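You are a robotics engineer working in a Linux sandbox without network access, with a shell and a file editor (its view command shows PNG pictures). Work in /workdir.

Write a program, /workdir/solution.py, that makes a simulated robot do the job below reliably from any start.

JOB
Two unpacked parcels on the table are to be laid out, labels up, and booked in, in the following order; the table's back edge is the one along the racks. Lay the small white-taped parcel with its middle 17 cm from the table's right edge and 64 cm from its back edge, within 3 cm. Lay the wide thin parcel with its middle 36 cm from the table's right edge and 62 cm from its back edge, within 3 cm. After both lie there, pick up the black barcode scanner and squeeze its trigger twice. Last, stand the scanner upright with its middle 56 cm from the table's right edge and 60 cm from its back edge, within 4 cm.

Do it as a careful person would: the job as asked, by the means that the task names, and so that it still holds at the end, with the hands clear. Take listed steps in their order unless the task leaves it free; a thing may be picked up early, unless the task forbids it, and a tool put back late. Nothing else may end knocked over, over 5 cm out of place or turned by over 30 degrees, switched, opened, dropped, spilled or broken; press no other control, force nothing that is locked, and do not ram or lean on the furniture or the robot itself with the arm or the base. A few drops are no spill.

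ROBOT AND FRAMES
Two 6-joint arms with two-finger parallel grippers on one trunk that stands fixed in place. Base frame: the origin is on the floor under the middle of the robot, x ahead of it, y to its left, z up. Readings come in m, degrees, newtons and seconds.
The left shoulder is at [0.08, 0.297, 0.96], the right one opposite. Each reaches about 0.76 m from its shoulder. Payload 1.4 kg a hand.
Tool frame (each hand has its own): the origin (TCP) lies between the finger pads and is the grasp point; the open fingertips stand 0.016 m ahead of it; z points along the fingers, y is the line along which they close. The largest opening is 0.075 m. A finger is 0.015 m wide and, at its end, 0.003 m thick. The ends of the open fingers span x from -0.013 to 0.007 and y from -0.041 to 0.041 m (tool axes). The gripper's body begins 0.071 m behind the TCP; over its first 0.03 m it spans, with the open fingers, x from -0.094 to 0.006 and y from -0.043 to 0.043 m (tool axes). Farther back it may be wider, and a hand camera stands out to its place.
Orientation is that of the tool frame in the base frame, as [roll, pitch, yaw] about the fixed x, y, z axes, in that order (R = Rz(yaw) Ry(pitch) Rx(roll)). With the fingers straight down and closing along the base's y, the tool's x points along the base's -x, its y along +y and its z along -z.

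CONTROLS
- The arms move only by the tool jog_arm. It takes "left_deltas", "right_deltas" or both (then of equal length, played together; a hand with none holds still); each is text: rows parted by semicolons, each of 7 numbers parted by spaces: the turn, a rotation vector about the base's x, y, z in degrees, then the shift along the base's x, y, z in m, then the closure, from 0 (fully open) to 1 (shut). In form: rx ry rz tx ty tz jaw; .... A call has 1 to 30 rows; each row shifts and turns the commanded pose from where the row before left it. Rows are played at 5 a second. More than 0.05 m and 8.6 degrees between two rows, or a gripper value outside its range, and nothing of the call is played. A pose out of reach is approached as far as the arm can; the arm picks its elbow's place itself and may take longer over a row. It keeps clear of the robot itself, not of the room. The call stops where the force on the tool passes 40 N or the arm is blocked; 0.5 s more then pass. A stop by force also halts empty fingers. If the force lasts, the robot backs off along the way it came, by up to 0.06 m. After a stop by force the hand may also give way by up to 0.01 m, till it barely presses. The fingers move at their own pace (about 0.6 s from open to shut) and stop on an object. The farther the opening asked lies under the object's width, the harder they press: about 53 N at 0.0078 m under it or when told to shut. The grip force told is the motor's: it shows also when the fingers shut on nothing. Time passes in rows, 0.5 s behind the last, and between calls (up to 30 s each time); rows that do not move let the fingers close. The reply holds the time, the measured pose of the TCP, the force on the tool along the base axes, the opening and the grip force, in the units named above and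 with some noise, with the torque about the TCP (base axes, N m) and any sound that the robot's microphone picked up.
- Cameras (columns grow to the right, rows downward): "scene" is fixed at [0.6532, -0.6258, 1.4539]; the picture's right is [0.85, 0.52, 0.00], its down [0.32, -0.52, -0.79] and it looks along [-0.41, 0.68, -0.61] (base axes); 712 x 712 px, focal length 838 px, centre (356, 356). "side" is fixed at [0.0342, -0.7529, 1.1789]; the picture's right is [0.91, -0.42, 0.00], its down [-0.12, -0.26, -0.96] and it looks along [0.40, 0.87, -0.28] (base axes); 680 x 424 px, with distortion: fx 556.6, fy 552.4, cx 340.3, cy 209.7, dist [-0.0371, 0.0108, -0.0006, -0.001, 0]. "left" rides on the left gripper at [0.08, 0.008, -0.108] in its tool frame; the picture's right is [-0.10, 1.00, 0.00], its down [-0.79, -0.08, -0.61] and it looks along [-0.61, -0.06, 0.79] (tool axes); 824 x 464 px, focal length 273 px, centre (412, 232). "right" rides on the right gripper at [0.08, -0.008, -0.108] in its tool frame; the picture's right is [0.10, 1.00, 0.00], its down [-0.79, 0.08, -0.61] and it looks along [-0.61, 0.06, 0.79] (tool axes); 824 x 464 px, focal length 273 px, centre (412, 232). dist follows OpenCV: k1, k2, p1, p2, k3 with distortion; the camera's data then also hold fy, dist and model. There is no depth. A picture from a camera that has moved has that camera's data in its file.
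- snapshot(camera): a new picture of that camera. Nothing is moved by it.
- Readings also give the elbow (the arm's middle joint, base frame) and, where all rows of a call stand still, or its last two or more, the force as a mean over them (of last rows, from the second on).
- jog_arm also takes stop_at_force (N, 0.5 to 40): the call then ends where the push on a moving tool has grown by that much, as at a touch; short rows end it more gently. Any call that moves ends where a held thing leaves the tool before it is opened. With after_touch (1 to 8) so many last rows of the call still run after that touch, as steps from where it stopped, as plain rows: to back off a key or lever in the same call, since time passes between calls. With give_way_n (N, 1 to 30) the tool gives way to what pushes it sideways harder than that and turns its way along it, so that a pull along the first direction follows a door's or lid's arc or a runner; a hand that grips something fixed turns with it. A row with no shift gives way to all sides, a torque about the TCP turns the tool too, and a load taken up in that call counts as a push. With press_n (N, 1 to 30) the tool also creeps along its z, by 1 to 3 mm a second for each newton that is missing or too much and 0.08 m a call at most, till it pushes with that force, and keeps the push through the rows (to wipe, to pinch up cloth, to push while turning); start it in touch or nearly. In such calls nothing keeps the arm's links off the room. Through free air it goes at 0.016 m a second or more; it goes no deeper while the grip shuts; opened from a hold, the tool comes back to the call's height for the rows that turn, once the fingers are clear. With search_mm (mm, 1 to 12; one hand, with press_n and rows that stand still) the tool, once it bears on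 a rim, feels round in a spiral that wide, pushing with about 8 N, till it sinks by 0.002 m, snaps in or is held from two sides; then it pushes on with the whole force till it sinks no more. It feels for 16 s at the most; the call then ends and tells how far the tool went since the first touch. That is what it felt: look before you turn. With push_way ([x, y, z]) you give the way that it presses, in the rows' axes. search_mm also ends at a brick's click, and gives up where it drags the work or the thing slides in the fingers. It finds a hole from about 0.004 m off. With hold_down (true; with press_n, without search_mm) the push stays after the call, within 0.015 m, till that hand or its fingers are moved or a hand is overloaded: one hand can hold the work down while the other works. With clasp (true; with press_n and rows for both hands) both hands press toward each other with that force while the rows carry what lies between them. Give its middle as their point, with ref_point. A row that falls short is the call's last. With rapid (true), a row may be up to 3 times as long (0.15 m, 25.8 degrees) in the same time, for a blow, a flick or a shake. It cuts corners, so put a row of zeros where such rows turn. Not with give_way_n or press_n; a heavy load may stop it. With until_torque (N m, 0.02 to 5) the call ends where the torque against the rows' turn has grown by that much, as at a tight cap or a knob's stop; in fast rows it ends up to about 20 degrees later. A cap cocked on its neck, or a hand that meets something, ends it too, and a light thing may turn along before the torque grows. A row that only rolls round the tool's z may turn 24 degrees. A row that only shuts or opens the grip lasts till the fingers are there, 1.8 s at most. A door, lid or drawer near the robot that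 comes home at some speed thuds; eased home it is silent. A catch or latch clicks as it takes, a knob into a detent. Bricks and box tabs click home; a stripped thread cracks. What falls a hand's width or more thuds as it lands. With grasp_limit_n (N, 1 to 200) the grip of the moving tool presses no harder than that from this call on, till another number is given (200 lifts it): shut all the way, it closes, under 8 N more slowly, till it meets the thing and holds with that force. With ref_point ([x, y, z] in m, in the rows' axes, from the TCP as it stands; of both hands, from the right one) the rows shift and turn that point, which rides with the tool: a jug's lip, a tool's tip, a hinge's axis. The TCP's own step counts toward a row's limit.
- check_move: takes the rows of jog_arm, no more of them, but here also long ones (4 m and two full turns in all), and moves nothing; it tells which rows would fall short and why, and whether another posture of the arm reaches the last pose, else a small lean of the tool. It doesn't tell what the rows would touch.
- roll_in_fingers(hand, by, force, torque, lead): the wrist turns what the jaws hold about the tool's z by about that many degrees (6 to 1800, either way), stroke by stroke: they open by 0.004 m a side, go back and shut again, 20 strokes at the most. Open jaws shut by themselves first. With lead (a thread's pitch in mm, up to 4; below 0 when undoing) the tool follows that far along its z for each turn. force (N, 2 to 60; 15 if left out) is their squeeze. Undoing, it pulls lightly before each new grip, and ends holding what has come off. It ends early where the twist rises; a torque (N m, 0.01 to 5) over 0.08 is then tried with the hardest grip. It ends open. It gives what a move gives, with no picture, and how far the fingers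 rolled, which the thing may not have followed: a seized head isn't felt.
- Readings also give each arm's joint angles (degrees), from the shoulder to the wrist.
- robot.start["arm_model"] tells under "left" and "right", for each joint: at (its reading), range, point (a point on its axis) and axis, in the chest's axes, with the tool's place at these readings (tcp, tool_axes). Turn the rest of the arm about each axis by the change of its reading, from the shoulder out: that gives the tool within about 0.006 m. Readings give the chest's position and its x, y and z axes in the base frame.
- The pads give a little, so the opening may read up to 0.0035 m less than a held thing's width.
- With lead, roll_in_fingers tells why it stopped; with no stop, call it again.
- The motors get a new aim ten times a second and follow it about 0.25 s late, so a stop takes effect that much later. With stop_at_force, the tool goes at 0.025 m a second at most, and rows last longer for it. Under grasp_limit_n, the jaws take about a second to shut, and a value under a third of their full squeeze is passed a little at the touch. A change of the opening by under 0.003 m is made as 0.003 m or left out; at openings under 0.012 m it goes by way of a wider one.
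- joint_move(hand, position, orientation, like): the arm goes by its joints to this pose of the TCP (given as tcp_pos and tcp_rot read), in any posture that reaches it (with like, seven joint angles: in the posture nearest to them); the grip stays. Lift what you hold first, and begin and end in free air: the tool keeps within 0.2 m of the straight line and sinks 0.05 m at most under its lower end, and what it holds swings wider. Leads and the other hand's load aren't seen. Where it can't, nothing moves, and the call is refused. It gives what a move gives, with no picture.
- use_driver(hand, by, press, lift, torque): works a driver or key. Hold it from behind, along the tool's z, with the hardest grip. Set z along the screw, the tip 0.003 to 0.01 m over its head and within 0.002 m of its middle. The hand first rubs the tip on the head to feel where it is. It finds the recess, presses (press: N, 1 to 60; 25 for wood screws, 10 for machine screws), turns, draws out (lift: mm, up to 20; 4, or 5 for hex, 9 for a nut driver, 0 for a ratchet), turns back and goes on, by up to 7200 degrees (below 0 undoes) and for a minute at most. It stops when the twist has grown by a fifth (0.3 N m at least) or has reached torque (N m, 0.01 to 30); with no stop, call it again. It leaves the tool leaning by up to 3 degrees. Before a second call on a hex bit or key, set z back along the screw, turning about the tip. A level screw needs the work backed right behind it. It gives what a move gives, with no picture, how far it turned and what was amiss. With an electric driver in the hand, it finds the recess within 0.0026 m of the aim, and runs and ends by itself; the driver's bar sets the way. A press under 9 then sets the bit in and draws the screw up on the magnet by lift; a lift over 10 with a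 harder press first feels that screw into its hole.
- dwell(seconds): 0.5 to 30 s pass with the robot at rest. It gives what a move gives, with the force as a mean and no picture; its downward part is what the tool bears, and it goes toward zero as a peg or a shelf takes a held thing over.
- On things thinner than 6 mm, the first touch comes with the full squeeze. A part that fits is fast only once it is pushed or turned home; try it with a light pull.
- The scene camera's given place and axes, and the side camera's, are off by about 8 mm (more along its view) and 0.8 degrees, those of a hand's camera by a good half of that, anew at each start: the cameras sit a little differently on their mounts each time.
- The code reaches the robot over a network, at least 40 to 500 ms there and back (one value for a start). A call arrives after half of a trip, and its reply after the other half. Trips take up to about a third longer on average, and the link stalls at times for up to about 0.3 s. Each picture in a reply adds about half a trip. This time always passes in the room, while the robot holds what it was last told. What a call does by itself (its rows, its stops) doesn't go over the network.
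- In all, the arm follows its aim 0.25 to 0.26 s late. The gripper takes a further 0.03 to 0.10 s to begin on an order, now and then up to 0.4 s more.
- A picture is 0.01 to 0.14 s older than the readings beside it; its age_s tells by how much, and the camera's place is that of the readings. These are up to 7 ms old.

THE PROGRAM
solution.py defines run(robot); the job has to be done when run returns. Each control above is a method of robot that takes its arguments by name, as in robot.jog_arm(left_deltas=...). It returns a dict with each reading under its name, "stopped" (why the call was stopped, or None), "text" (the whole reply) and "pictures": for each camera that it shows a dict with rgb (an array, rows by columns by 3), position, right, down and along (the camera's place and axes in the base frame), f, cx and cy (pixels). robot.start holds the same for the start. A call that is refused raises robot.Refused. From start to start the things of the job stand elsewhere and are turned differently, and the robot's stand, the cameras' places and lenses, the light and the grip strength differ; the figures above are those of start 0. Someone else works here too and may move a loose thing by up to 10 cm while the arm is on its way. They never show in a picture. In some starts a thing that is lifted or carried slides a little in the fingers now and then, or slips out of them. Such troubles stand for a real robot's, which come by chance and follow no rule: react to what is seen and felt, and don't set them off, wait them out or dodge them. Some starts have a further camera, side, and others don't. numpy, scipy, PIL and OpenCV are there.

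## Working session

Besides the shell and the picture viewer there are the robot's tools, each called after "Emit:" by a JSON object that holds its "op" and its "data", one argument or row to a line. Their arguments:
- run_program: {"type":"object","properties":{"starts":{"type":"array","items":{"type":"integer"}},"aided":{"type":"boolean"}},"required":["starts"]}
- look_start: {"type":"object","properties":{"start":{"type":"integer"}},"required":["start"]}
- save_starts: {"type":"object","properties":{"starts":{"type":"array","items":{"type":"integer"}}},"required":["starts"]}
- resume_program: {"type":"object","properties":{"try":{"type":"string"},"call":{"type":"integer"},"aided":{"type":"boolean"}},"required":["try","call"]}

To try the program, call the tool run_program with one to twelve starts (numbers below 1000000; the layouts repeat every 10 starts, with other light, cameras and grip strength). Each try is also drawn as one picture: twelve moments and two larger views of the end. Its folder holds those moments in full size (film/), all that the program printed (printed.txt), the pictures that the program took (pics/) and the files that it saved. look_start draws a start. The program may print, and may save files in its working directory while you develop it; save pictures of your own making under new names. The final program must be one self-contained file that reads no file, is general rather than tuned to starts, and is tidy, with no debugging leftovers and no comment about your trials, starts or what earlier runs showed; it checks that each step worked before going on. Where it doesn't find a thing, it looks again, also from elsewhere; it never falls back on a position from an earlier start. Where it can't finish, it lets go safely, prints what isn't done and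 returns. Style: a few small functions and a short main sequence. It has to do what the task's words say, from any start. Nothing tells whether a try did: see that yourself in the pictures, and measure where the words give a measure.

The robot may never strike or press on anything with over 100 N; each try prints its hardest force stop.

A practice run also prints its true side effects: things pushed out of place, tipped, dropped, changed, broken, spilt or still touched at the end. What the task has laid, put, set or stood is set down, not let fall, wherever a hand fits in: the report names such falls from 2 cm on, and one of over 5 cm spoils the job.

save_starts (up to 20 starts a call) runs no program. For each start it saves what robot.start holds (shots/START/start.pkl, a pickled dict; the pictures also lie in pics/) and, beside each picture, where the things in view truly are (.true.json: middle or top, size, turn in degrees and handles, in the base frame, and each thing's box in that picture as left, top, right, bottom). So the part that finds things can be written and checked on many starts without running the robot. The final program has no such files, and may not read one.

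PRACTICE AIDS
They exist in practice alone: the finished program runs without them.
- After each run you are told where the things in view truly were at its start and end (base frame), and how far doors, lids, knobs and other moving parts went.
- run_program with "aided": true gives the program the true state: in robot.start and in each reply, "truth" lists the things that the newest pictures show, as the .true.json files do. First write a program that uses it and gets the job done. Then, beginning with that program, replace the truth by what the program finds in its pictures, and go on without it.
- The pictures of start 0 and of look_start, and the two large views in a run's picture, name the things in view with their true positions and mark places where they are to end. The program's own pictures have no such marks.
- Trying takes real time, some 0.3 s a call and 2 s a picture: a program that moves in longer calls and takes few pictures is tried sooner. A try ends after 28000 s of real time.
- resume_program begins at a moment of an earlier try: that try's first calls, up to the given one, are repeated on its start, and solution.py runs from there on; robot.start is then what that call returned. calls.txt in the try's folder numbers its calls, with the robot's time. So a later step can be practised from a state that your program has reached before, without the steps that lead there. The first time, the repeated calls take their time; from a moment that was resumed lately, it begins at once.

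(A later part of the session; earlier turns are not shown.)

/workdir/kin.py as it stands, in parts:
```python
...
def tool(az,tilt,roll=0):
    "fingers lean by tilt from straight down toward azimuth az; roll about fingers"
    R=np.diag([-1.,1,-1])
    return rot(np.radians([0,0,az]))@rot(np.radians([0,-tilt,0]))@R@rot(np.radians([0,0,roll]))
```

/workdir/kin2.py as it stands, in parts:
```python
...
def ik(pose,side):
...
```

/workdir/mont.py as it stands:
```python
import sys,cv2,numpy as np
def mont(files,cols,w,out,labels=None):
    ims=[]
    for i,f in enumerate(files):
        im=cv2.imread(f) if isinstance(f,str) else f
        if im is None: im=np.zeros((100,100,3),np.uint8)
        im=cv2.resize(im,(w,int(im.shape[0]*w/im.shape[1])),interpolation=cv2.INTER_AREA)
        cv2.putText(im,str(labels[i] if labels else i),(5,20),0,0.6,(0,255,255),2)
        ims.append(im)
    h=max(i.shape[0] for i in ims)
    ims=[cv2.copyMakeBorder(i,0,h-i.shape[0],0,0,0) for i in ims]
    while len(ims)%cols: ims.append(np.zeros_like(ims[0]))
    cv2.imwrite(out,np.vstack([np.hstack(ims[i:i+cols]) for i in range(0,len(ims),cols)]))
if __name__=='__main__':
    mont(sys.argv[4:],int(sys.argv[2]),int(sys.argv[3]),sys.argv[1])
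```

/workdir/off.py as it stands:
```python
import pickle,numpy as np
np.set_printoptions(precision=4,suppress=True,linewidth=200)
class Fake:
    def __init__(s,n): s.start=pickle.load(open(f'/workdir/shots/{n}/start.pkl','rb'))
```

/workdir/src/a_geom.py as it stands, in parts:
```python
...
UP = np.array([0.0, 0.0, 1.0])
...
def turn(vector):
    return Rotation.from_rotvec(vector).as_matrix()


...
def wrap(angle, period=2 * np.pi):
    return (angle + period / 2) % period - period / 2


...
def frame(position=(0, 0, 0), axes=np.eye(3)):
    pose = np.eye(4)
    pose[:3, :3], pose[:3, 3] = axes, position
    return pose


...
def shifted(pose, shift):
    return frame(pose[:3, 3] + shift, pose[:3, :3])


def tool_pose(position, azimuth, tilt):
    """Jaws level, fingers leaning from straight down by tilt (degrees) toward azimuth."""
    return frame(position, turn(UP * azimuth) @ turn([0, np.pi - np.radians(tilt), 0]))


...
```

```bash
cd /workdir; cat > feas2.py <<'E'
from kin2 import *
LAY=[(.449,.277,-79,.674,.27),(.452,.193,-173,.724,.22),(.634,.361,-72,.774,.22),(.555,.222,-178,.774,.22),(.494,.279,95,.674,.22),(.518,.32,-171,.774,.17),(.488,.39,20,.674,.22),(.504,.288,86,.724,.22),(.385,.253,48,.724,.17),(.448,.437,18,.674,.22)]
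def hg(t,front,z=0.163): return tool_pose([0.02,0,z],np.pi*front,t)
for n,(x,y,yaw,tx,ty) in enumerate(LAY):
    S=frame([x,y,0.75],turn(UP*np.radians(yaw-90)))
    print('layout',n,'radial %.3f'%np.hypot(x-.06,y-.3),'rel facing %.0f'%np.degrees(wrap(np.radians(yaw-90)-np.arctan2(y-.3,x-.06))))
    for front in(0,1):
        row=[]
        for t in range(0,91,10):
            G=S@hg(t,front)
            g=ik(G,1)[1];pre=ik(G@frame([0,0,-0.06]),1)[1];lift=ik(shifted(G,[-0.02,0,0.02]),1)[1]
            goal=max(min(ik(P,1)[1],ik(P@frame([0,0,-0.06]),1)[1]) for P in [frame([tx-0.194,ty-0.075,0.75],turn(UP*a))@hg(t,front) for a in np.radians(range(0,360,15))])
            row.append(f'{t}:{g:4.0f}{pre:4.0f}{lift:4.0f}|{goal:3.0f}')
        print('   ','front' if front else 'back ',' '.join(row))
E
python3 feas2.py
```

```text
layout 0 radial 0.390 rel facing -166
    back  0: -45 -45 -44|  6 10: -46 -47 -46|  7 20: -48 -49 -48| 28 30: -50 -11 -50| 46 40: -52 -17 -52| 63 50: -12 -23 -54| 58 60: -17 -28 -14| 47 70: -20 -32 -17| 36 80: -23 -35 -19| 27 90: -25 -37 -21|  7
    front 0:  18   5  17|  2 10:  32  20  29| 15 20:  45  33  42| 32 30:  59  47  54| 48 40:  49  50  48| 59 50:  38  37  38| 53 60:  28  25  27| 42 70:  19  13  18| 31 80:  12   2   9| 22 90:  -9 -20  -1|  6
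layout 1 radial 0.406 rel facing 112
    back  0:  15   8  14| -8 10:  10   2  10|-14 20:   5  -6   4| 16 30:  -1 -16  -2| 40 40:  -8 -30  -9| 60 50: -19 -13 -20| 68 60: -34 -16 -33| 56 70: -11 -19 -47| 47 80: -13 -21 -64| 38 90: -15 -23 -11| 16
    front 0:  18   4  16|-13 10:  23  10  21| -3 20:  27  14  25| 25 30:  30  17  28| 45 40:  33  18  31| 63 50:  35  18  32| 59 60:  28  14  28| 51 70:  18   2  18| 40 80:   9 -23   6| 33 90: -62 -62 -62| 11
layout 2 radial 0.577 rel facing -168
    back  0: -14 -19 -12|-16 10: -22 -28 -20|-22 20: -30 -37 -27|-16 30: -37 -46 -34| 21 40: -43 -53 -40| 46 50: -49 -59 -46| 63 60: -54 -65 -50| 65 70: -58 -69 -54| 53 80: -61 -72 -57| 42 90: -63 -75 -59| 21
    front 0: -30 -34 -28|-20 10: -23 -25 -20|-19 20: -15 -16 -12| 10 30:  23  26  30| 39 40:  47  53  51| 60 50:  63  72  67| 70 60:  74  63  70| 56 70:  58  51  60| 47 80:  38  34  40| 39 90:  18  10  19| 18
layout 3 radial 0.501 rel facing 101
    back  0:  -2 -15   1|-16 10: -11 -17  -4|-22 20: -13 -18 -12|-16 30: -14 -20 -12| 21 40: -16 -22 -14| 46 50: -18 -25 -16| 63 60: -21 -28 -19| 65 70: -24 -30 -21| 53 80: -27 -33 -23| 42 90: -28 -34 -25| 21
    front 0: -12 -17  -6|-20 10: -11 -16  -1|-19 20:  -1 -15   2| 10 30:   2 -14   4| 39 40:   3 -14   5| 60 50:   1 -14   3| 70 60:  -4 -15  -1| 56 70: -21 -17 -12| 47 80: -15 -20 -12| 39 90: -19 -21 -15| 18
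layout 4 radial 0.435 rel facing 8
    back  0:  -7 -16  -1|  3 10:  20   7  19|  2 20:  38  28  36| 26 30:  55  46  52| 45 40:  68  63  66| 63 50:  56  51  54| 59 60:  45  38  43| 46 70:  36  26  33| 39 80:  26  17  26| 33 90:   2  -6   6| 11
    front 0: -54 -54 -54| -0 10: -54 -55 -54| 13 20: -55 -19 -55| 31 30: -17 -27 -15| 47 40: -23 -34 -21| 60 50: -29 -40 -26| 52 60: -34 -45 -31| 42 70: -37 -49 -34| 33 80: -40 -52 -37| 26 90: -42 -54 -39|  5
layout 5 radial 0.458 rel facing 96
    back  0:  11  -6  10|-16 10:   9  -8   9|-25 20:   6 -14   6|-19 30:   2 -12   2|  5 40:  -4 -13  -3| 38 50: -13 -15 -11| 57 60: -30 -17 -23| 68 70: -14 -20 -43| 59 80: -16 -22 -13| 40 90: -18 -23 -14| 21
    front 0:  10  -8   9|-23 10:  11  -6  10|-22 20:  11  -6  10|-12 30:  10  -8   9| 35 40:   7 -12   6| 55 50:   3 -20   2| 70 60:  -5 -12  -6| 61 70: -20 -14 -20| 52 80: -11 -16 -43| 37 90: -14 -18 -72| 18
layout 6 radial 0.437 rel facing -82
    back  0:  12  -4  11|  3 10:  15   0  14|  2 20:  17   3  16| 26 30:  19   4  17| 45 40:  19   3  16| 63 50:  17  -0  15| 59 60:  13  -7  10| 46 70:   4 -20   0| 39 80: -19 -42 -22| 33 90: -62 -69 -62| 11
    front 0:  15   1  14| -0 10:  11  -4  10| 13 20:   7 -12   6| 31 30:   0 -26   0| 47 40:  -8 -13  -7| 60 50: -20 -16 -17| 52 60: -12 -19 -31| 42 70: -15 -21 -12| 33 80: -17 -23 -13| 26 90: -18 -25 -14|  5
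layout 7 radial 0.444 rel facing -2
    back  0: -13 -18  -8| -8 10:  18   3  17|-14 20:  37  27  35| 16 30:  54  45  52| 40 40:  71  63  68| 60 50:  58  53  56| 68 60:  47  39  45| 56 70:  38  27  35| 47 80:  27  18  28| 38 90:   4  -5   7| 16
    front 0: -59 -59 -59|-13 10: -60 -12 -60| -3 20: -12 -21 -60| 25 30: -19 -29 -17| 45 40: -25 -36 -23| 63 50: -31 -42 -28| 59 60: -36 -47 -33| 51 70: -40 -51 -36| 40 80: -43 -55 -39| 33 90: -45 -57 -41| 11
layout 8 radial 0.328 rel facing -34
    back  0:  22   9  19|-12 10:  33  20  30|-18 20:  44  31  40|-11 30:  55  41  50| 38 40:  48  51  47| 58 50:  39  41  38| 70 60:  30  31  29| 60 70:  21  20  20| 49 80:  14  10  12| 36 90:  -8 -13  -1| 14
    front 0: -26 -26 -26|-16 10: -29 -30 -30|-14 20: -33 -34 -34| 22 30: -37 -39 -38| 43 40: -41 -47 -42| 61 50: -45 -16 -46| 65 60: -50 -20 -50| 53 70: -13 -24 -59| 42 80: -16 -27 -12| 33 90: -17 -29 -14| 12
layout 9 radial 0.411 rel facing -91
    back  0:  18   4  16|  3 10:  18   4  16|  2 20:  17   3  15| 26 30:  15  -0  12| 45 40:  12  -5   9| 63 50:   6 -12   3| 59 60:  -3 -23  -6| 46 70: -17 -37 -19| 39 80: -37 -57 -38| 33 90: -62 -12 -62| 11
    front 0:  18   5  16| -0 10:  18   4  16| 13 20:  16   1  14| 31 30:  13  -2  12| 47 40:   9  -8   8| 60 50:   2 -17   1| 52 60:  -8 -28  -8| 42 70: -22 -45 -21| 33 80: -42 -12 -39| 26 90: -64 -13 -62|  5
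```

```bash
cd /workdir; cat m1.py | head -120; python3 - <<'E'
from off import *
for n in range(10):
    s=Fake(n).start;p=s['pictures']['scene'];print(n,p['position'],p['along'],p['f'],p['rgb'].shape,s['left_tcp_pos'],s['right_tcp_pos'],list(s['pictures']))
print({k:v for k,v in s['pictures']['left'].items() if k!='rgb'})
E
```

```text
from fit0 import *
from mont import mont
views=[]
for s in range(20):
    d=pickle.load(open(f'shots/{s}/start.pkl','rb'));T=truth(s)
    for c in('scene','left'):
        v=V(d['pictures'][c])
        bx={o['name']:o.get('box') for o in json.load(open(f'shots/{s}/pics/000_{c}.true.json'))['things']}
        names=('slim white-taped parcel','thin flat parcel')
        if any(bx.get(n) is None for n in names): continue
        v.sig=np.r_[[0.012]*3,[0.008]*3] if c=='scene' else np.r_[[0.05]*3,[0.01]*3]
        def r(x):
            out=[]
            for (P,_),n in zip(parcels(T),names):
                uv=v.proj(P,x)[0];out+=list(np.r_[uv.min(0),uv.max(0)]-bx[n])
            return np.r_[out,x/v.sig]
        f=least_squares(r,np.zeros(6));v.x=f.x
        if s<5: print(s,c,np.degrees(v.x[:3]),v.x[3:]*1000,f.fun[:8].round(1))
        views.append((v,T,c,s))
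e=np.array([-0.405,0.405,-0.635,0.630,0,0,0]);D=np.array([.103,.056,.003,-.01,.005,.02,.0175,-.02,.0575,.066,.148,.193,.008,.02,.018,.016,-0.006])
M=lambda T,e,D:parcels(T,e[4:])+table(T,e)+scanner(T,D)
for r in(8,6,4,3,2,2):
    O=[observe(v,M(T,e,D),r,handmask(v,c)) for v,T,c,_ in views]
    for it in range(1):
      for (v,T,c,s),o in zip(views,O):
        parts=M(T,e,D)
        v.x=least_squares(lambda x:np.r_[resid(v,parts,o,x)*0.4,x/v.sig],v.x,loss='soft_l1',f_scale=0.4,x_scale=0.01,max_nfev=8).x
      # joint step
      g0=np.r_[e,D];n=len(g0);H=np.eye(n)/0.003**2;b=np.zeros(n);keep=[]
      for (v,T,c,s),o in zip(views,O):
        r0=resid(v,M(T,e,D),o);w=0.4/np.sqrt(1+(r0/0.8)**2)
        Jg=np.array([(resid(v,M(T,*np.split(g0+1e-5*u,[7])),o)-r0)/1e-5 for u in np.eye(n)]).T*w[:,None]
        pp=M(T,e,D);Jx=np.array([(resid(v,pp,o,v.x+1e-5*u)-r0)/1e-5 for u in np.eye(6)]).T*w[:,None]
        A=np.linalg.inv(Jx.T@Jx+np.diag(1/v.sig**2));B=Jg.T@Jx;bx=Jx.T@(r0*w)+v.x/v.sig**2
        H+=Jg.T@Jg-B@A@B.T;b+=Jg.T@(r0*w)-B@A@bx;keep.append((A,B,bx,r0))
      dg=-np.linalg.solve(H,b);e,D=np.split(g0+dg,[7])
      for (v,_,_,_),(A,B,bx,_) in zip(views,keep): v.x=v.x-A@(bx+B.T@dg)
    print(r,e,D,np.median(np.abs(np.concatenate([k[3] for k in keep]))))
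for cc in('scene','left'):
  for v,T,c,s in views:
    if c==cc: print(s,c,np.degrees(v.x[:3]).round(1),(v.x[3:]*1000).round(0))
pickle.dump((e,D),open('m1.pkl','wb'))
mont([draw(v,M(T,e,D),o) for (v,T,c,s),o in zip(views,O) if c=='left'][:4],2,900,'view/a.png')
0 [ 0.6532 -0.6258  1.4539] [-0.4119  0.6751 -0.6121] 837.8 (712, 712, 3) [0.2992, 0.2567, 0.9823] [0.293, -0.4155, 0.9812] ['scene', 'right', 'left', 'side']
1 [ 1.1808 -0.3625  1.6962] [-0.6958  0.2832 -0.66  ] 978.1 (712, 712, 3) [0.2972, 0.1516, 0.9831] [0.2675, -0.4534, 1.017] ['scene', 'right', 'left', 'side']
2 [ 0.4885 -0.7728  1.4026] [-0.0188  0.8498 -0.5268] 962.3 (712, 712, 3) [0.3274, 0.2235, 1.0045] [0.2814, -0.432, 0.9814] ['scene', 'right', 'left', 'side']
3 [ 0.8741 -0.5011  1.3481] [-0.5756  0.577  -0.5795] 744.2 (712, 712, 3) [0.3077, 0.1267, 1.004] [0.3078, -0.1267, 0.9835] ['scene', 'right', 'left', 'side']
4 [ 0.6297 -0.6084  1.8702] [-0.2531  0.5049 -0.8252] 978.1 (712, 712, 3) [0.3373, 0.2022, 0.9837] [0.2588, -0.0837, 0.9822] ['scene', 'right', 'left', 'side']
5 [ 0.5504 -0.7393  1.4555] [-0.1039  0.7905 -0.6036] 857.6 (712, 712, 3) [0.3087, 0.1269, 0.9855] [0.2755, -0.4447, 1.0053] ['scene', 'right', 'left', 'side']
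6 [ 0.4443 -0.6217  1.5725] [-0.0726  0.7066 -0.7039] 829.3 (712, 712, 3) [0.3338, 0.2099, 0.9837] [0.2853, -0.4332, 0.9815] ['scene', 'right', 'left', 'side']
7 [ 0.8579 -0.8734  1.5633] [-0.4169  0.7186 -0.5566] 978.1 (712, 712, 3) [0.2831, 0.1767, 1.0182] [0.2632, -0.074, 0.9833] ['scene', 'right', 'left', 'side']
8 [ 0.6141 -0.7048  1.4385] [-0.3532  0.7047 -0.6153] 820.1 (712, 712, 3) [0.2526, 0.1033, 1.024] [0.2686, -0.4578, 0.9825] ['scene', 'right', 'left', 'side']
9 [ 0.2992 -0.6759  1.366 ] [ 0.0009  0.821  -0.5709] 915.1 (712, 712, 3) [0.3001, 0.2574, 0.983] [0.2678, -0.0458, 0.9838] ['scene', 'right', 'left', 'side']
{'position': array([0.2203, 0.2651, 1.0903]), 'right': array([ 0.0952,  0.9954, -0.0023]), 'down': array([ 0.7838, -0.0736,  0.6166]), 'along': array([ 0.6136, -0.0605, -0.7872]), 'f': 272.7, 'cx': 412.0, 'cy': 232.0, 'age_s': 0.052}
```

```bash
cd /workdir; sed -n 1,200p fit0.py | grep -n -A22 "def scanner"; python3 -c "
import pickle;print(pickle.load(open('m1.pkl','rb')))"; python3 mont.py view/a.png 4 400 $(for i in 0 1 2 3 4 5 6 7 8 9 14 19; do echo shots/$i/pics/000_scene.png; done)
```

```text
97:def scanner(T,d):
98-    o=T['barcode scanner'];a=np.array(T['barcode scanner trigger']['axis']);R=rot([0,0,np.arctan2(a[1],a[0])-np.pi/2]);c=np.array([*o['centre'][:2],0.75])
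99-    # x = facing
100-    fl,fw,fh,hx0,hx1,ha,hb,x0,x1,hw,z0,z1,r,rb,ha1,hb1,fx=d
101-    foot=box(np.array([fx,0,fh/2]),np.array([fl,fw,fh]),0)
102-    t=np.arange(16)*np.pi/8
103-    handle=np.vstack([np.c_[hx+a_*np.cos(t),b_*np.sin(t),np.full(16,z)] for hx,z,a_,b_ in((hx0,fh,ha,hb),(hx1,z0,ha1,hb1))])
104-    pts=[]
105-    for sx,sz,rr in((1,1,r),(1,-1,r),(-1,1,rb),(-1,-1,rb*0.7)):
106-        cx=x1-rr if sx>0 else x0+rr;cz=z1-rr if sz>0 else z0+rr
107-        for u in np.linspace(0,np.pi/2,4):
108-            for w in np.linspace(0,np.pi/2,3):
109-                for sy in(-1,1):
110-                    q=rr-r+r*np.cos(w);pts.append([cx+sx*q*np.cos(u),sy*(hw/2-r+r*np.sin(w)),cz+sz*q*np.sin(u)])
111-    return [(P@R.T+c,'dark') for P in(foot,handle,np.array(pts))]
(array([-0.40721688,  0.40771517, -0.6321113 ,  0.63110657, -0.00503209,
       -0.00460206, -0.00363488]), array([ 0.10260187,  0.05493242,  0.00280781, -0.00991852,  0.0053298 ,
        0.01880744,  0.0174814 , -0.01764944,  0.05723507,  0.06464529,
        0.14519532,  0.19007453,  0.00698297,  0.02158103,  0.01743447,
        0.01526222, -0.00585853]))
```

View /workdir/view/a.png

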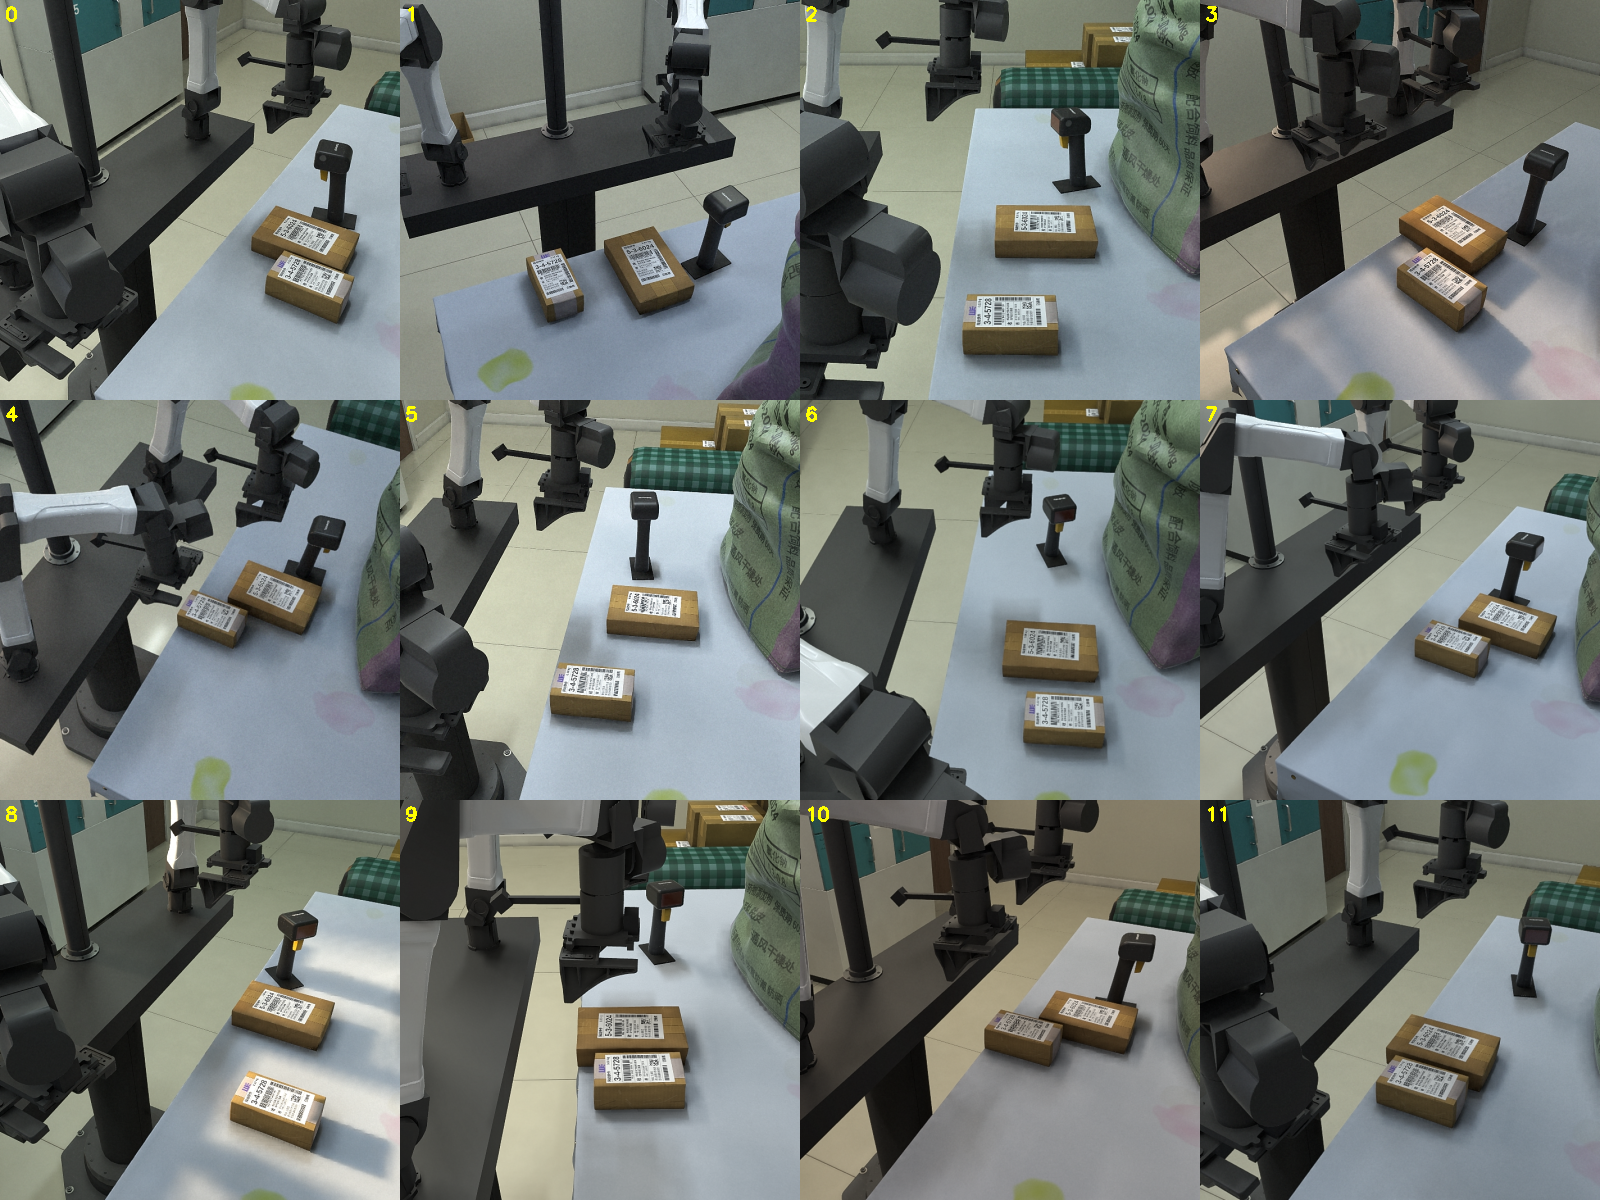

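```bash
cd /workdir; cat > src/a_geom.py <<'E'
"""Slide two parcels to their places, squeeze the scanner's trigger twice and stand the scanner up.

The parcels are too wide for the jaws, so a fingertip presses on them and slides them. The left
hand lifts the scanner by its head and the right hand pinches trigger and handle together.
Things and the hands' own pose errors are measured by fitting outlines to the pictures.
"""
import itertools

import cv2
import numpy as np
from scipy.ndimage import map_coordinates
from scipy.spatial.transform import Rotation

AHEAD, LEFT, UP = np.eye(3)


class Trouble(Exception):
    """A step that cannot be finished."""


# ---------------------------------------------------------------- geometry

def turn(vector):
    return cv2.Rodrigues(np.array(vector, float))[0]


def turn_vector(matrix):
    return Rotation.from_matrix(matrix).as_rotvec()


def heading(vector):
    return np.arctan2(vector[1], vector[0])


def length(vector):
    return np.linalg.norm(vector)


def frame(position=(0, 0, 0), axes=np.eye(3)):
    pose = np.eye(4)
    pose[:3, :3], pose[:3, 3] = axes, position
    return pose


def inverse(pose):
    return np.linalg.inv(pose)


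def apply(pose, points):
    return np.asarray(points) @ pose[:3, :3].T + pose[:3, 3]


def moved(pose, shift, spin=(0, 0, 0)):
    """The pose shifted, and turned about its own origin, both in the base's axes."""
    return frame(pose[:3, 3] + shift, turn(spin) @ pose[:3, :3])


def between(start, goal):
    """The shift and the rotation vector that lead from one pose to another."""
    return goal[:3, 3] - start[:3, 3], turn_vector(goal[:3, :3] @ start[:3, :3].T)


def backed(pose, distance):
    return pose @ frame(-distance * UP)


def tool_pose(position, azimuth, tilt, roll=0):
    """Fingers leaning from straight down by tilt toward azimuth (all angles in degrees)."""
    azimuth, tilt, roll = np.radians([azimuth, tilt, roll])
    return frame(position, turn(UP * azimuth) @ turn(LEFT * (np.pi - tilt)) @ turn(UP * roll))


def box(low, high):
    return np.array(list(itertools.product(*zip(low, high))), float)


def eased(steps):
    count = int(1.5 * steps) + 1
    return (1 - np.cos(np.pi * np.arange(1, count + 1) / count)) / 2

E
cat > src/b_things.py <<'E'

# ---------------------------------------------------------------- the things

TABLE_HEIGHT = 0.75
TABLE_HALF = np.array([0.4075, 0.632, 0.0])
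# Weights on the logarithms of red, green and blue that make a thing stand out by about 1.
BROWN, BLACK, CLOTH = [2.5, -1.25, -1.25], [-0.37, -0.37, -0.37], [-1.3, 0.7, 2.7]


class Thing:
    """A rigid thing made of convex parts; its origin is the middle of its underside."""

    def __init__(self, name, colour, parts, spacing=0.02):
        self.name, self.colour, self.parts, self.spacing = name, np.float32(colour), parts, spacing
        self.pose = None
        self.rim = np.concatenate([box_rim(part.min(0), part.max(0), spacing) for part in parts])

    @property
    def place(self):
        return self.pose[:3, 3]

    def distance(self, points):
        """How far the nearest of the points is from the boxes round the parts."""
        local = apply(inverse(self.pose), points)
        beyond = np.array([np.maximum(part.min(0) - local, local - part.max(0)) for part in self.parts])
        return (np.linalg.norm(np.maximum(beyond, 0), axis=2) + np.minimum(beyond.max(2), 0)).min()


def box_rim(low, high, spacing):
    """Points on a box's edges, each with the normals of the two faces that meet there."""
    rim, axes = [], np.eye(3)
    for along, first, second in itertools.product(range(3), (-1, 1), (-1, 1)):
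        normals = first * axes[along - 1], second * axes[along - 2]
        middle = (low + high) / 2 + sum(normals) * (high - low) / 2
        count = round((high - low)[along] / spacing)
        rim += [(middle + ((k + 0.5) / count - 0.5) * (high - low) * axes[along], *normals)
                for k in range(count)]
    return np.array(rim)


def parcel(name, size):
    return Thing(name, BROWN, [box(np.multiply(size, [-0.5, -0.5, 0]), np.multiply(size, [0.5, 0.5, 1]))])


def scanner():
    """Foot, handle and rounded head; x points the way the trigger faces."""
    ring = np.linspace(0, 2 * np.pi, 16, endpoint=False)
    handle = [(x + long * np.cos(a), wide * np.sin(a), z) for a in ring
              for x, z, long, wide in ((-0.010, 0.003, 0.0188, 0.0175), (0.0053, 0.145, 0.0174, 0.0153))]
    corners = ((0.050, 0.183, 0), (0.004, 0.1685, 0.0146), (-0.0025, 0.160, 0.008), (0.050, 0.152, 0))
    head = [(x + reach * np.cos(a), side * (0.0255 + 0.007 * np.sin(b)), z + reach * np.sin(a))
            for k, (x, z, radius) in enumerate(corners) for a in (k + np.linspace(0, 1, 4)) * np.pi / 2
            for b in np.linspace(0, np.pi / 2, 3) for reach in [radius + 0.007 * np.cos(b)] for side in (-1, 1)]
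    foot = box([-0.057, -0.0275, 0], [0.0455, 0.0275, 0.003])
    return Thing("scanner", BLACK, [foot, np.array(handle), np.array(head)])

E
cat > src/c_arm.py <<'E'

# ---------------------------------------------------------------- the arms

OPENING = 0.075
LINKS = np.array([[0, 0, 0], [0.02, 0, 0], [0, 0, 0.264], [0.245, 0, 0.06], [0.074, 0, 0], [0, 0, 0]])
AXES = np.array([UP, LEFT, LEFT, LEFT, UP, AHEAD])
TOOL = frame([0.1663, 0, -0.044], turn(LEFT * np.pi / 2))
LIMITS = np.radians([[-140, -88, -65, -88, -85, -118], [140, 118, 85, 88, 85, 118]])
STIFFNESS = np.array([80, 80, 80, 10, 10, 10])
SLACK = np.radians([0.2, 0.55, 0.42, 0.38, 0.24, 0.28])
LINK_SHAPES = (box([-0.04, -0.05, -0.05], [0.04, 0.05, 0.31]), box([-0.04, -0.045, 0], [0.28, 0.045, 0.1]),
               box([-0.035, -0.045, -0.035], [0.105, 0.045, 0.09]))
HAND_SHAPES = (box([-0.095, -0.047, -0.08], [0.008, 0.047, -0.056]), box([-0.075, -0.031, -0.2], [-0.013, 0.031, -0.08]),
               box([0.066, -0.018, -0.138], [0.103, 0.018, -0.102]))
FINGER = np.array([[0.007, 0, 0.016], [-0.002, 0, 0.016], [0.007, 0.003, 0.016], [0.007, 0, -0.058],
                   [0.007, 0.035, -0.042], [0.007, 0.035, -0.058], [-0.094, 0, -0.044], [-0.094, 0.033, -0.05]])


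class Arm:
    """One arm. Its poses are those of the real fingers: the reading times self.error."""

    def __init__(self, robot, side):
        self.robot, self.side = robot, side
        self.base = np.array([0.06, 0.3 if side == "left" else -0.3, 0.96])
        self.error, self.way, self.spring, self.jaw = np.eye(4), np.zeros(6), np.zeros(6), 0.0
        self.read(robot.start)
        self.mount = inverse(self.reading) @ camera_pose(robot.start["pictures"][side])

    def read(self, reply):
        axes = Rotation.from_euler("xyz", reply[self.side + "_tcp_rot"], degrees=True).as_matrix()
        self.reading = frame(reply[self.side + "_tcp_pos"], axes)
        self.opening = reply[self.side + "_opening"]
        self.q = self.solve(self.pose)[0]

    @property
    def pose(self):
        return self.reading @ self.error

    @pose.setter
    def pose(self, pose):
        self.error = inverse(self.reading) @ pose

    def chain(self, q):
        """The frames of the six links, and last the tool's as it would be read."""
        frames = [frame(self.base)]
        for link, axis, angle in zip(LINKS, AXES, q):
            frames.append(frames[-1] @ frame(link, turn(axis * angle)))
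        return frames[1:] + [frames[-1] @ TOOL]

    def solve(self, pose):
        """Joint angles for a pose, and the degrees they keep from their limits (below 0: out of reach)."""
        wrist = pose @ inverse(TOOL @ self.error)
        x, y, z = wrist[:3, 3] - self.base
        swing = np.arctan2(y, x)
        m = turn(-UP * swing) @ wrist[:3, :3]
        pitch = np.arctan2(-m[2, 0], m[0, 0])
        out, up = np.hypot(x, y) - LINKS[1, 0] - LINKS[4, 0] * np.cos(pitch), z + LINKS[4, 0] * np.sin(pitch)
        upper, fore = length(LINKS[2]), length(LINKS[3])
        bend = np.arccos(np.clip((out ** 2 + up ** 2 - upper ** 2 - fore ** 2) / (2 * upper * fore), -1, 1))
        shoulder = np.arctan2(out, up) - np.arctan2(fore * np.sin(bend), upper + fore * np.cos(bend))
        elbow = bend - np.arctan2(LINKS[3, 0], LINKS[3, 2])
        q = np.array([swing, shoulder, elbow, pitch - shoulder - elbow,
                      np.arcsin(np.clip(m[1, 0], -1, 1)), np.arctan2(-m[1, 2], m[1, 1])])
        return q, np.degrees(min((q - LIMITS[0]).min(), (LIMITS[1] - q).min()))

    def margin(self, *poses):
        return min(self.solve(pose)[1] for pose in poses)

    def parts(self, q, opening):
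        """The corners of the arm's convex parts, in the base frame."""
        frames = self.chain(q)
        fingers = [(FINGER + LEFT * opening / 2) * [1, side, 1] for side in (-1, 1)]
        return ([apply(link, shape) for link, shape in zip(frames[1:], LINK_SHAPES)]
                + [apply(frames[-1] @ self.error, shape) for shape in (*HAND_SHAPES, *fingers)])

    def follow(self, path, forces=None):
        """Play joint angles, one set a row, allowing for the joints' friction and for a push on the work."""
        last, rows, before = self.chain(self.q + self.way * SLACK + self.spring)[-1], [], self.q
        for k, q in enumerate(path):
            moving = np.abs(q - before) > np.radians(0.12)
            self.way, before = np.where(moving, np.sign(q - before), self.way), np.where(moving, q, before)
            self.spring = np.zeros(6) if forces is None else self.levers(q) @ forces[k] / STIFFNESS
            aim = self.chain(q + self.way * SLACK + self.spring)[-1]
            shift, spin = between(last, aim)
            count = int(max(length(shift) / 0.045, length(spin) / 0.14)) + 1
            rows += [np.r_[np.degrees(spin) / count, shift / count, self.jaw]] * count
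            last = aim
        self.play(rows)

    def levers(self, q):
        *links, tool = self.chain(q)
        return np.array([np.cross(link[:3, :3] @ axis, tool[:3, 3] - link[:3, 3]) for link, axis in zip(links, AXES)])

    def play(self, rows, **options):
        for first in range(0, len(rows), 30):
            text = "; ".join(" ".join(f"{value:.5f}" for value in row) for row in rows[first:first + 30])
            reply = self.robot.jog_arm(**{self.side + "_deltas": text}, **options)
            self.read(reply)
            if reply["stopped"] or "out of reach" in reply["text"]:
                self.way, self.spring = np.zeros(6), np.zeros(6)
                print("BLOCKED", self.side, reply["stopped"], [l for l in reply["text"].splitlines() if "reach" in l])
                return

    def line(self, goal, step):
        """Joint angles along a straight line that begins and ends gently."""
        shift, spin = between(self.pose, goal)
        path = [self.solve(moved(self.pose, share * shift, share * spin))
                for share in eased(max(length(shift), 0.25 * length(spin)) / step)]
        if min(margin for _, margin in path) < -3:
            raise Trouble(f"the {self.side} arm cannot reach far enough")
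        return [q for q, _ in path]

    def move(self, goal, step=0.02, within=0.003):
        """Go straight to a pose and make up for what the soft joints leave over."""
        for _ in range(4):
            self.follow(self.line(goal, step))
            shift, spin = between(self.pose, goal)
            if max(length(shift), 0.1 * length(spin)) < within:
                return
            if length(shift) > 0.025:
                raise Trouble(f"the {self.side} hand is held up on its way")

    def grip(self, opening, rows=5, **options):
        self.jaw = 1 - opening / OPENING
        self.play([np.r_[np.zeros(6), self.jaw]] * rows, **options)

E
cat > src/d_vision.py <<'E'

# ---------------------------------------------------------------- seeing

def camera_pose(picture):
    axes = np.c_[picture["right"], picture["down"], picture["along"]]
    return frame(picture["position"], turn(turn_vector(axes)))


class FixedCamera:
    def __init__(self, picture):
        self.pose, self.mount = camera_pose(picture), np.eye(4)


class View:
    """A picture, what carries its camera, and where the arms hide the scene."""

    def __init__(self, picture, carrier, arms=()):
        self.carrier, self.focal = carrier, picture["f"]
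        self.centre = np.array([picture["cx"], picture["cy"]]) - 0.5
        self.logs = np.log(cv2.GaussianBlur(np.float32(picture["rgb"]), (0, 0), 0.8) + 10)
        self.size = np.array(self.logs.shape[1::-1])
        self.arms = self.cover([part for arm in arms for part in arm.parts(arm.q, arm.opening)], 4)

    @property
    def pose(self):
        return self.carrier.pose @ self.carrier.mount

    def pixels(self, local):
        return self.centre + self.focal * local[..., :2] / np.maximum(local[..., 2:], 0.005)

    def cover(self, parts, rim):
        """The pixels that convex parts take up, with a rim."""
        mask = np.zeros(self.size[::-1], np.uint8)
        for part in parts:
            local = apply(inverse(self.pose), filled(part) if len(part) == 8 else part)
            if (local[:, 2] > 0.02).sum() > 2:
                hull = cv2.convexHull(np.int32(self.pixels(local[local[:, 2] > 0.02]).round()))
                cv2.fillConvexPoly(mask, hull, 1)
                cv2.polylines(mask, [hull], True, 1, 2 * rim)
        return mask > 0

    def shade(self, thing, hidden, blur=0.1):
        """How much each pixel has of the thing's colour; not a number where hidden and at the border."""
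        shade = cv2.GaussianBlur(self.logs @ thing.colour, (0, 0), blur)
        shade[hidden] = shade[[0, -1]] = shade[:, [0, -1]] = np.nan
        return shade

    def match(self, thing, poses, gap=0.006):
        """For each of many poses, how well the thing's rough outline shows there (0 to 1)."""
        local = np.float32(inverse(self.pose) @ poses)
        axes, origin = local[:, :3, :3], local[:, None, :3, 3]
        eye = -(origin @ axes)[:, 0]
        points, first, second = np.float32(thing.rim).transpose(1, 0, 2)
        outline = (eye @ first.T > (points * first).sum(1)) != (eye @ second.T > (points * second).sum(1))
        shade = self.shade(thing, self.arms, 0.3 * gap * self.focal / np.median(np.linalg.norm(eye, axis=1)))
        sides = []
        for offset in (-gap, gap):
            pixels = self.pixels((points + offset * (first + second)) @ axes.transpose(0, 2, 1) + origin)
            column, row = np.clip(pixels + 0.5, 0, self.size - 1).astype(int).transpose(2, 0, 1)
            sides.append(shade[row, column])
        return (np.nan_to_num(np.clip(sides[0] - sides[1], -1, 1)) * outline).sum(1) / outline.sum(1)

    def outline(self, thing):
        """Points on the outlines of a thing's parts (camera frame), outward normals and part numbers."""
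        points, normals, numbers = [np.zeros((0, 3))], [np.zeros((0, 2))], []
        for number, part in enumerate(thing.parts):
            local = apply(inverse(self.pose) @ thing.pose, filled(part, 24) if thing.spacing > 0.02 else part)
            local = local[local[:, 2] > 0.02]
            if len(local) < 3:
                continue
            hull = local[cv2.convexHull(np.float32(self.pixels(local)), returnPoints=False)[:, 0]]
            edges = np.roll(hull, -1, 0) - hull
            across = (np.roll(self.pixels(hull), -1, 0) - self.pixels(hull))[:, ::-1] * [1, -1]
            ends = np.cumsum(np.linalg.norm(edges, axis=1))
            along = np.arange(0, ends[-1], thing.spacing / 5)
            k = np.searchsorted(ends, along, side="right")
            points.append(hull[k] + edges[k] * (1 - (ends[k] - along) / np.linalg.norm(edges[k], axis=1))[:, None])
            normals.append(across[k] / (np.linalg.norm(across[k], axis=1, keepdims=True) + 1e-9))
            numbers += [number] * len(k)
        return np.concatenate(points), np.concatenate(normals), np.array(numbers)

    def edges(self, thing, others, reach):
        """Look across the thing's outline for its edges.

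        Gives the outline's points, the directions looked in, how far off each edge is (m),
        how exactly that can be told (m) and how clear the edge is (0 to 1).
        """
        points, normals, numbers = self.outline(thing)
        pixels, depth = self.pixels(points), points[:, 2]
        keep = ((pixels > 1) & (pixels < self.size - 2)).all(1)
        column, row = np.where(keep[:, None], pixels + 0.5, 0).astype(int).T
        for other in others:
            for number, part in enumerate(other.parts):
                keep &= ~self.cover([apply(other.pose, part)], 2)[row, column] | ((numbers == number) & (other is thing))
        keep &= ~self.arms[row, column]
        points, normals, pixels, depth = points[keep], normals[keep], pixels[keep], depth[keep]
        span = reach * self.focal * (1 / depth + 0.7) + 1
        offsets = span[:, None] * np.linspace(-1, 1, 33)
        shade = self.shade(thing, self.arms)
        inside, outside = (map_coordinates(shade, np.transpose(
            pixels[:, None] + (offsets + side)[..., None] * normals[:, None], (2, 0, 1))[::-1], order=1, cval=np.nan)
            for side in (-1.5, 1.5))
        drop = np.nan_to_num(inside - outside)
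        best = np.argmax(drop * (1 - 0.5 * np.linspace(-1, 1, 33) ** 2), axis=1)[:, None]
        peak = np.take_along_axis(drop, best, 1)
        near = np.abs(offsets - np.take_along_axis(offsets, best, 1)) < 2.5
        weights = np.maximum(drop - 0.6 * peak, 0) * near + 1e-9
        miss = (weights * offsets).sum(1) / weights.sum(1) * depth / self.focal
        pull = np.c_[normals, -(normals * points[:, :2]).sum(1) / depth]
        return (apply(self.pose, points), pull @ self.pose[:3, :3].T, miss,
                np.hypot(0.0006, 0.7 * depth / self.focal), np.clip(2.5 * peak[:, 0] - 0.25, 0, 1))


def filled(corners, steps=4):
    """Points along all the lines between a convex part's corners."""
    first, second = np.triu_indices(len(corners), 1)
    share = np.linspace(0, 1, steps + 1)[:, None, None]
    return (corners[first] * share + corners[second] * (1 - share)).reshape(-1, 3)


def leeway(shift, degrees, level=False):
    """How far a body may be from its assumed pose; a level one stays flat on the table."""
    return np.repeat([shift, np.radians(degrees)], 3) * ([1, 1, 0, 0, 0, 1] if level else 1)


def fit(views, things, blockers, free, reaches=(0.012, 0.009, 0.006, 0.004, 0.003)):
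    """Move the free bodies, things and cameras alike, until the outlines lie on the pictures' edges.

    Gives for each thing the share of its visible outline that found an edge.
    """
    scale, total = np.concatenate(list(free.values())), np.zeros(6 * len(free))
    for reach in reaches:
        found = [(view, thing, *view.edges(thing, blockers if thing in blockers else [*blockers], reach))
                 for view in views for thing in things]
        slopes = np.concatenate([
            np.hstack([((body is thing) - (body is view.carrier))
                       * np.c_[pull, np.cross(points - body.pose[:3, 3], pull)] for body in free])
            for view, thing, points, pull, *_ in found]) * scale
        miss, spread, clear = (np.concatenate([each[k] for each in found]) for k in (4, 5, 6))
        step = np.zeros(len(total))
        for width in (0.7, 0.4, 0.25, 0.15):
            weights = 0.2 * clear / spread ** 2 / (1 + ((miss - slopes @ step) / (spread + width * reach)) ** 2) ** 2
            step = np.linalg.solve(slopes.T * weights @ slopes + np.eye(len(total)), slopes.T * weights @ miss - total)
        total += step
        for body, change in zip(free, (step * scale).reshape(-1, 2, 3)):
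            body.pose = moved(body.pose, *change)
    hits = clear * (np.abs(miss - slopes @ step) < 2 * spread)
    owners = np.concatenate([np.full(len(each[4]), things.index(each[1])) for each in found])
    return {thing: hits[owners == k].sum() / ((owners == k).sum() + 10) for k, thing in enumerate(things)}


def level_poses(pose, xs, ys, degrees):
    """The pose shifted along the table and turned about the vertical in all the given ways."""
    poses = np.array([moved(pose, 0, UP * np.radians(angle)) for angle in degrees])[None].repeat(len(xs) * len(ys), 0)
    poses[:, :, :2, 3] += np.array(list(itertools.product(xs, ys)))[:, None]
    return poses.reshape(-1, 4, 4)


def best_match(views, thing, poses, gap=0.006):
    scores = sum(np.concatenate([view.match(thing, poses[k:k + 4000], gap) for k in range(0, len(poses), 4000)])
                 for view in views)
    return poses[np.argmax(scores)], scores.max()
E
cat > t_vis.py <<'E'
from off import *
import json,time,sys
for f in 'a_geom b_things c_arm d_vision'.split(): exec(open(f'src/{f}.py').read())
def truth(n):
    T={}
    for c in('scene','left','right'):
        for o in json.load(open(f'shots/{n}/pics/000_{c}.true.json'))['things']: T[o['name']]=o
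    return T
for n in range(20):
    r=Fake(n);T=truth(n);arms=[Arm(r,'left'),Arm(r,'right')];P=r.start['pictures']
    cam=FixedCamera(P['scene']);v=View(P['scene'],cam,arms)
    table=Thing('table',CLOTH,[box(-TABLE_HALF-0.001*UP,TABLE_HALF)],0.04);slim=parcel('slim',[.145,.0804,.0514]);wide=parcel('wide',[.195,.1254,.0414]);sc=scanner()
    t0=time.time();out=[]
    table.pose,s=best_match([v],table,level_poses(frame([0.72,0.22,0.75]),np.arange(-.15,.16,.01),np.arange(-.2,.2,.015),[-4,-2,0,2,4]),0.012)
    out.append(f"table {s:.2f} {(table.place[:2]-T['sorting table']['centre'][:2])*1000} {np.degrees(heading(table.pose[:3,0])):.0f}")
    for th,nm,ang in((wide,'thin flat parcel',range(-90,90,15)),(slim,'slim white-taped parcel',range(-90,90,15)),(sc,'barcode scanner',range(0,360,20))):
        poses=level_poses(table.pose,np.arange(-.42,-.02,.01),np.arange(-.6,.45,.01),ang)
        S=np.concatenate([v.match(th,poses[k:k+4000]) for k in range(0,len(poses),4000)]);i=S.argmax();th.pose=poses[i]
        far=np.linalg.norm(poses[:,:3,3]-th.place,axis=1)>0.03
        turned=np.abs((poses[:,:3,0]@th.pose[:3,0]))<0.7 if th is not sc else (poses[:,:3,0]@th.pose[:3,0])<0.7
        e=(np.degrees(heading(th.pose[:3,0]))-(T[nm]['yaw']-90 if th is sc else 0)+180)%360-180
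        out.append(f"{th.name} {S[i]:.2f}/{S[far].max():.2f}/{S[turned].max():.2f} {((th.place[:2]-T[nm]['centre'][:2])*1000).round()} {e:.0f}")
    print(n,' | '.join(out),f'{time.time()-t0:.1f}s',flush=True)
E
python3 t_vis.py
```

```text
0 table 0.26 [ 36. -55.] 0 | wide 0.74/0.49/0.37 [ 26. -13.] 0 | slim 0.57/0.56/0.44 [-39. 107.] 0 | scanner 0.58/0.42/0.54 [ 11. -32.] 49 2.1s
1 table 0.22 [-154.   -5.] 0 | wide 0.96/0.54/0.39 [28.  0.] 0 | slim 0.57/0.50/0.50 [27. -4.] 0 | scanner 0.64/0.50/0.56 [38.  2.] 23 2.3s
2 table 0.26 [ 6. 10.] 0 | wide 1.00/0.46/0.45 [ 9. -6.] 0 | slim 0.75/0.52/0.52 [5. 4.] 0 | scanner 0.49/0.45/0.45 [  6. -11.] 2 2.4s
3 table 0.16 [16. 10.] 2 | wide 0.98/0.51/0.41 [0. 2.] 2 | slim 0.48/0.47/0.46 [-38. 122.] 77 | scanner 0.65/0.54/0.52 [ 5. -2.] 10 1.8s
4 table 0.15 [16. 10.] 0 | wide 0.95/0.46/0.39 [0. 1.] 0 | slim 0.49/0.47/0.47 [168. 118.] -90 | scanner 0.59/0.43/0.47 [-4. -9.] -5 2.0s
5 table 0.27 [-4. 60.] 0 | wide 1.00/0.48/0.46 [ 4. 20.] 0 | slim 0.64/0.51/0.48 [ 4. 15.] 0 | scanner 0.69/0.56/0.59 [ 2. 20.] 1 2.4s
6 table 0.14 [-104.  -20.] 4 | wide 0.93/0.48/0.42 [4. 1.] 4 | slim 0.64/0.53/0.50 [6. 1.] 4 | scanner 0.69/0.51/0.54 [2. 0.] -6 2.9s
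7 table 0.26 [-14.  25.] 0 | wide 0.95/0.48/0.44 [-4. 35.] 0 | slim 0.57/0.48/0.47 [128. 174.] -90 | scanner 0.61/0.51/0.51 [ 6. 37.] -16 2.9s
8 table 0.18 [ 36. -15.] -4 | wide 0.94/0.49/0.40 [-10.  14.] -4 | slim 0.57/0.51/0.51 [-6.  8.] -4 | scanner 0.65/0.55/0.58 [-5.  2.] -2 2.8s
9 table 0.24 [-104. -155.] 2 | wide 0.72/0.50/0.35 [ -2. -14.] 2 | slim 0.69/0.66/0.46 [ 11. 114.] 2 | scanner 0.38/0.37/0.37 [ -48. -542.] -106 2.8s
10 table 0.17 [-14.   5.] 0 | wide 0.75/0.54/0.39 [-4. -3.] 0 | slim 0.64/0.54/0.43 [-29. 127.] 0 | scanner 0.59/0.41/0.52 [ 1. -2.] 9 2.7s
11 table 0.20 [-14.  10.] 2 | wide 0.89/0.49/0.42 [8. 5.] 2 | slim 0.50/0.48/0.46 [ 97. 201.] 77 | scanner 0.51/0.40/0.45 [28.  7.] 25 2.7s
12 table 0.28 [ 6. 10.] 0 | wide 1.00/0.48/0.41 [9. 4.] 0 | slim 0.65/0.51/0.51 [5. 4.] 0 | scanner 0.56/0.51/0.51 [16. -1.] 2 2.4s
13 table 0.19 [-204.   10.] 0 | wide 0.93/0.51/0.40 [20.  2.] 0 | slim 0.46/0.45/0.45 [-118.  152.] -90 | scanner 0.47/0.36/0.36 [-15.  38.] -113 2.6s
14 table 0.27 [-4. -5.] 0 | wide 0.89/0.47/0.47 [-10.  -4.] 0 | slim 0.50/0.43/0.43 [148. 123.] -90 | scanner 0.52/0.42/0.40 [ 6. -4.] -45 2.8s
15 table 0.15 [ 76. -45.] 0 | wide 0.69/0.46/0.40 [  4. -25.] 0 | slim 0.48/0.47/0.47 [154. 230.] -90 | scanner 0.40/0.37/0.37 [  2. -15.] -179 2.8s
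16 table 0.22 [-104.  -20.] 2 | wide 0.95/0.46/0.44 [4. 1.] 2 | slim 0.74/0.54/0.50 [6. 1.] 2 | scanner 0.69/0.50/0.51 [12.  0.] -8 3.3s
17 table 0.28 [-144.  -35.] 2 | wide 0.84/0.39/0.39 [ 6. 15.] 2 | slim 0.51/0.49/0.49 [ 58. 164.] 2 | scanner 0.63/0.41/0.52 [26. 17.] -74 2.7s
18 table 0.17 [ 36. -15.] -4 | wide 0.94/0.48/0.41 [ 0. -6.] -4 | slim 0.67/0.52/0.52 [ 4. -2.] -4 | scanner 0.65/0.61/0.55 [15. -8.] -2 2.3s
19 table 0.20 [196. -35.] 2 | wide 0.27/0.27/0.25 [138. 526.] 17 | slim 0.31/0.31/0.31 [ 81. 654.] -73 | scanner 0.64/0.48/0.61 [  2. -62.] -6 2.6s
```

```bash
cd /workdir; cat > t_feat.py <<'E'
from off import *
from mont import mont
import json,time,sys
for f in 'a_geom b_things c_arm d_vision'.split(): exec(open(f'src/{f}.py').read())
ims=[]
for n,c in((3,'scene'),(8,'scene'),(9,'scene'),(14,'scene'),(13,'scene'),(15,'scene'),(3,'left'),(8,'right'),(13,'left')):
    r=Fake(n);arms=[Arm(r,'left'),Arm(r,'right')];P=r.start['pictures']
    cam=FixedCamera(P['scene']) if c=='scene' else arms[c=='right'];v=View(P[c],cam,arms)
    g=np.array([[x,y,0.75] for x in np.arange(.38,.62,.01) for y in np.arange(-.3,.35,.02)]);px=v.pixels(apply(inverse(v.pose),g)).astype(int)
    ok=((px>=0)&(px<v.size)).all(1);px=px[ok];px=px[~v.arms[px[:,1],px[:,0]]]
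    ref=np.median(v.logs[px[:,1],px[:,0]],0);d=v.logs-ref;print(n,c,np.exp(ref)-10)
    rgb=P[c]['rgb'][...,::-1].copy();rgb[v.arms]=rgb[v.arms]//2+np.uint8([100,0,0])
    G=lambda f:cv2.cvtColor(np.uint8(255*np.clip(f,0,1)),cv2.COLOR_GRAY2BGR)
    row=[rgb,G(d@[2,-1,-1]/2),G(-d.mean(2)/1.5),G(0.7+d@[-0.67,0.33,1.33]*0.7),G(0.7+d@[0,-1,1]*2.5)]
    ims.append(np.hstack([cv2.resize(x,(320,int(320*x.shape[0]/x.shape[1]))) for x in row]))
cv2.imwrite('view/a.png',np.vstack(ims[:5]));cv2.imwrite('view/b.png',np.vstack(ims[5:]))
E
python3 t_feat.py
```

```text
3 scene [132.0311 137.2072 144.0751]
8 scene [161.5614 167.0752 169.9921]
9 scene [162.2496 172.0215 178.8908]
14 scene [144.5295 145.1077 147.0111]
13 scene [168.1123 170.6743 175.2232]
15 scene [144.6963 147.7873 144.6715]
3 left [136.9586 134.5389 137.4425]
8 right [162.2237 162.2974 164.1048]
13 left [127.7951 135.8173 144.3147]
```

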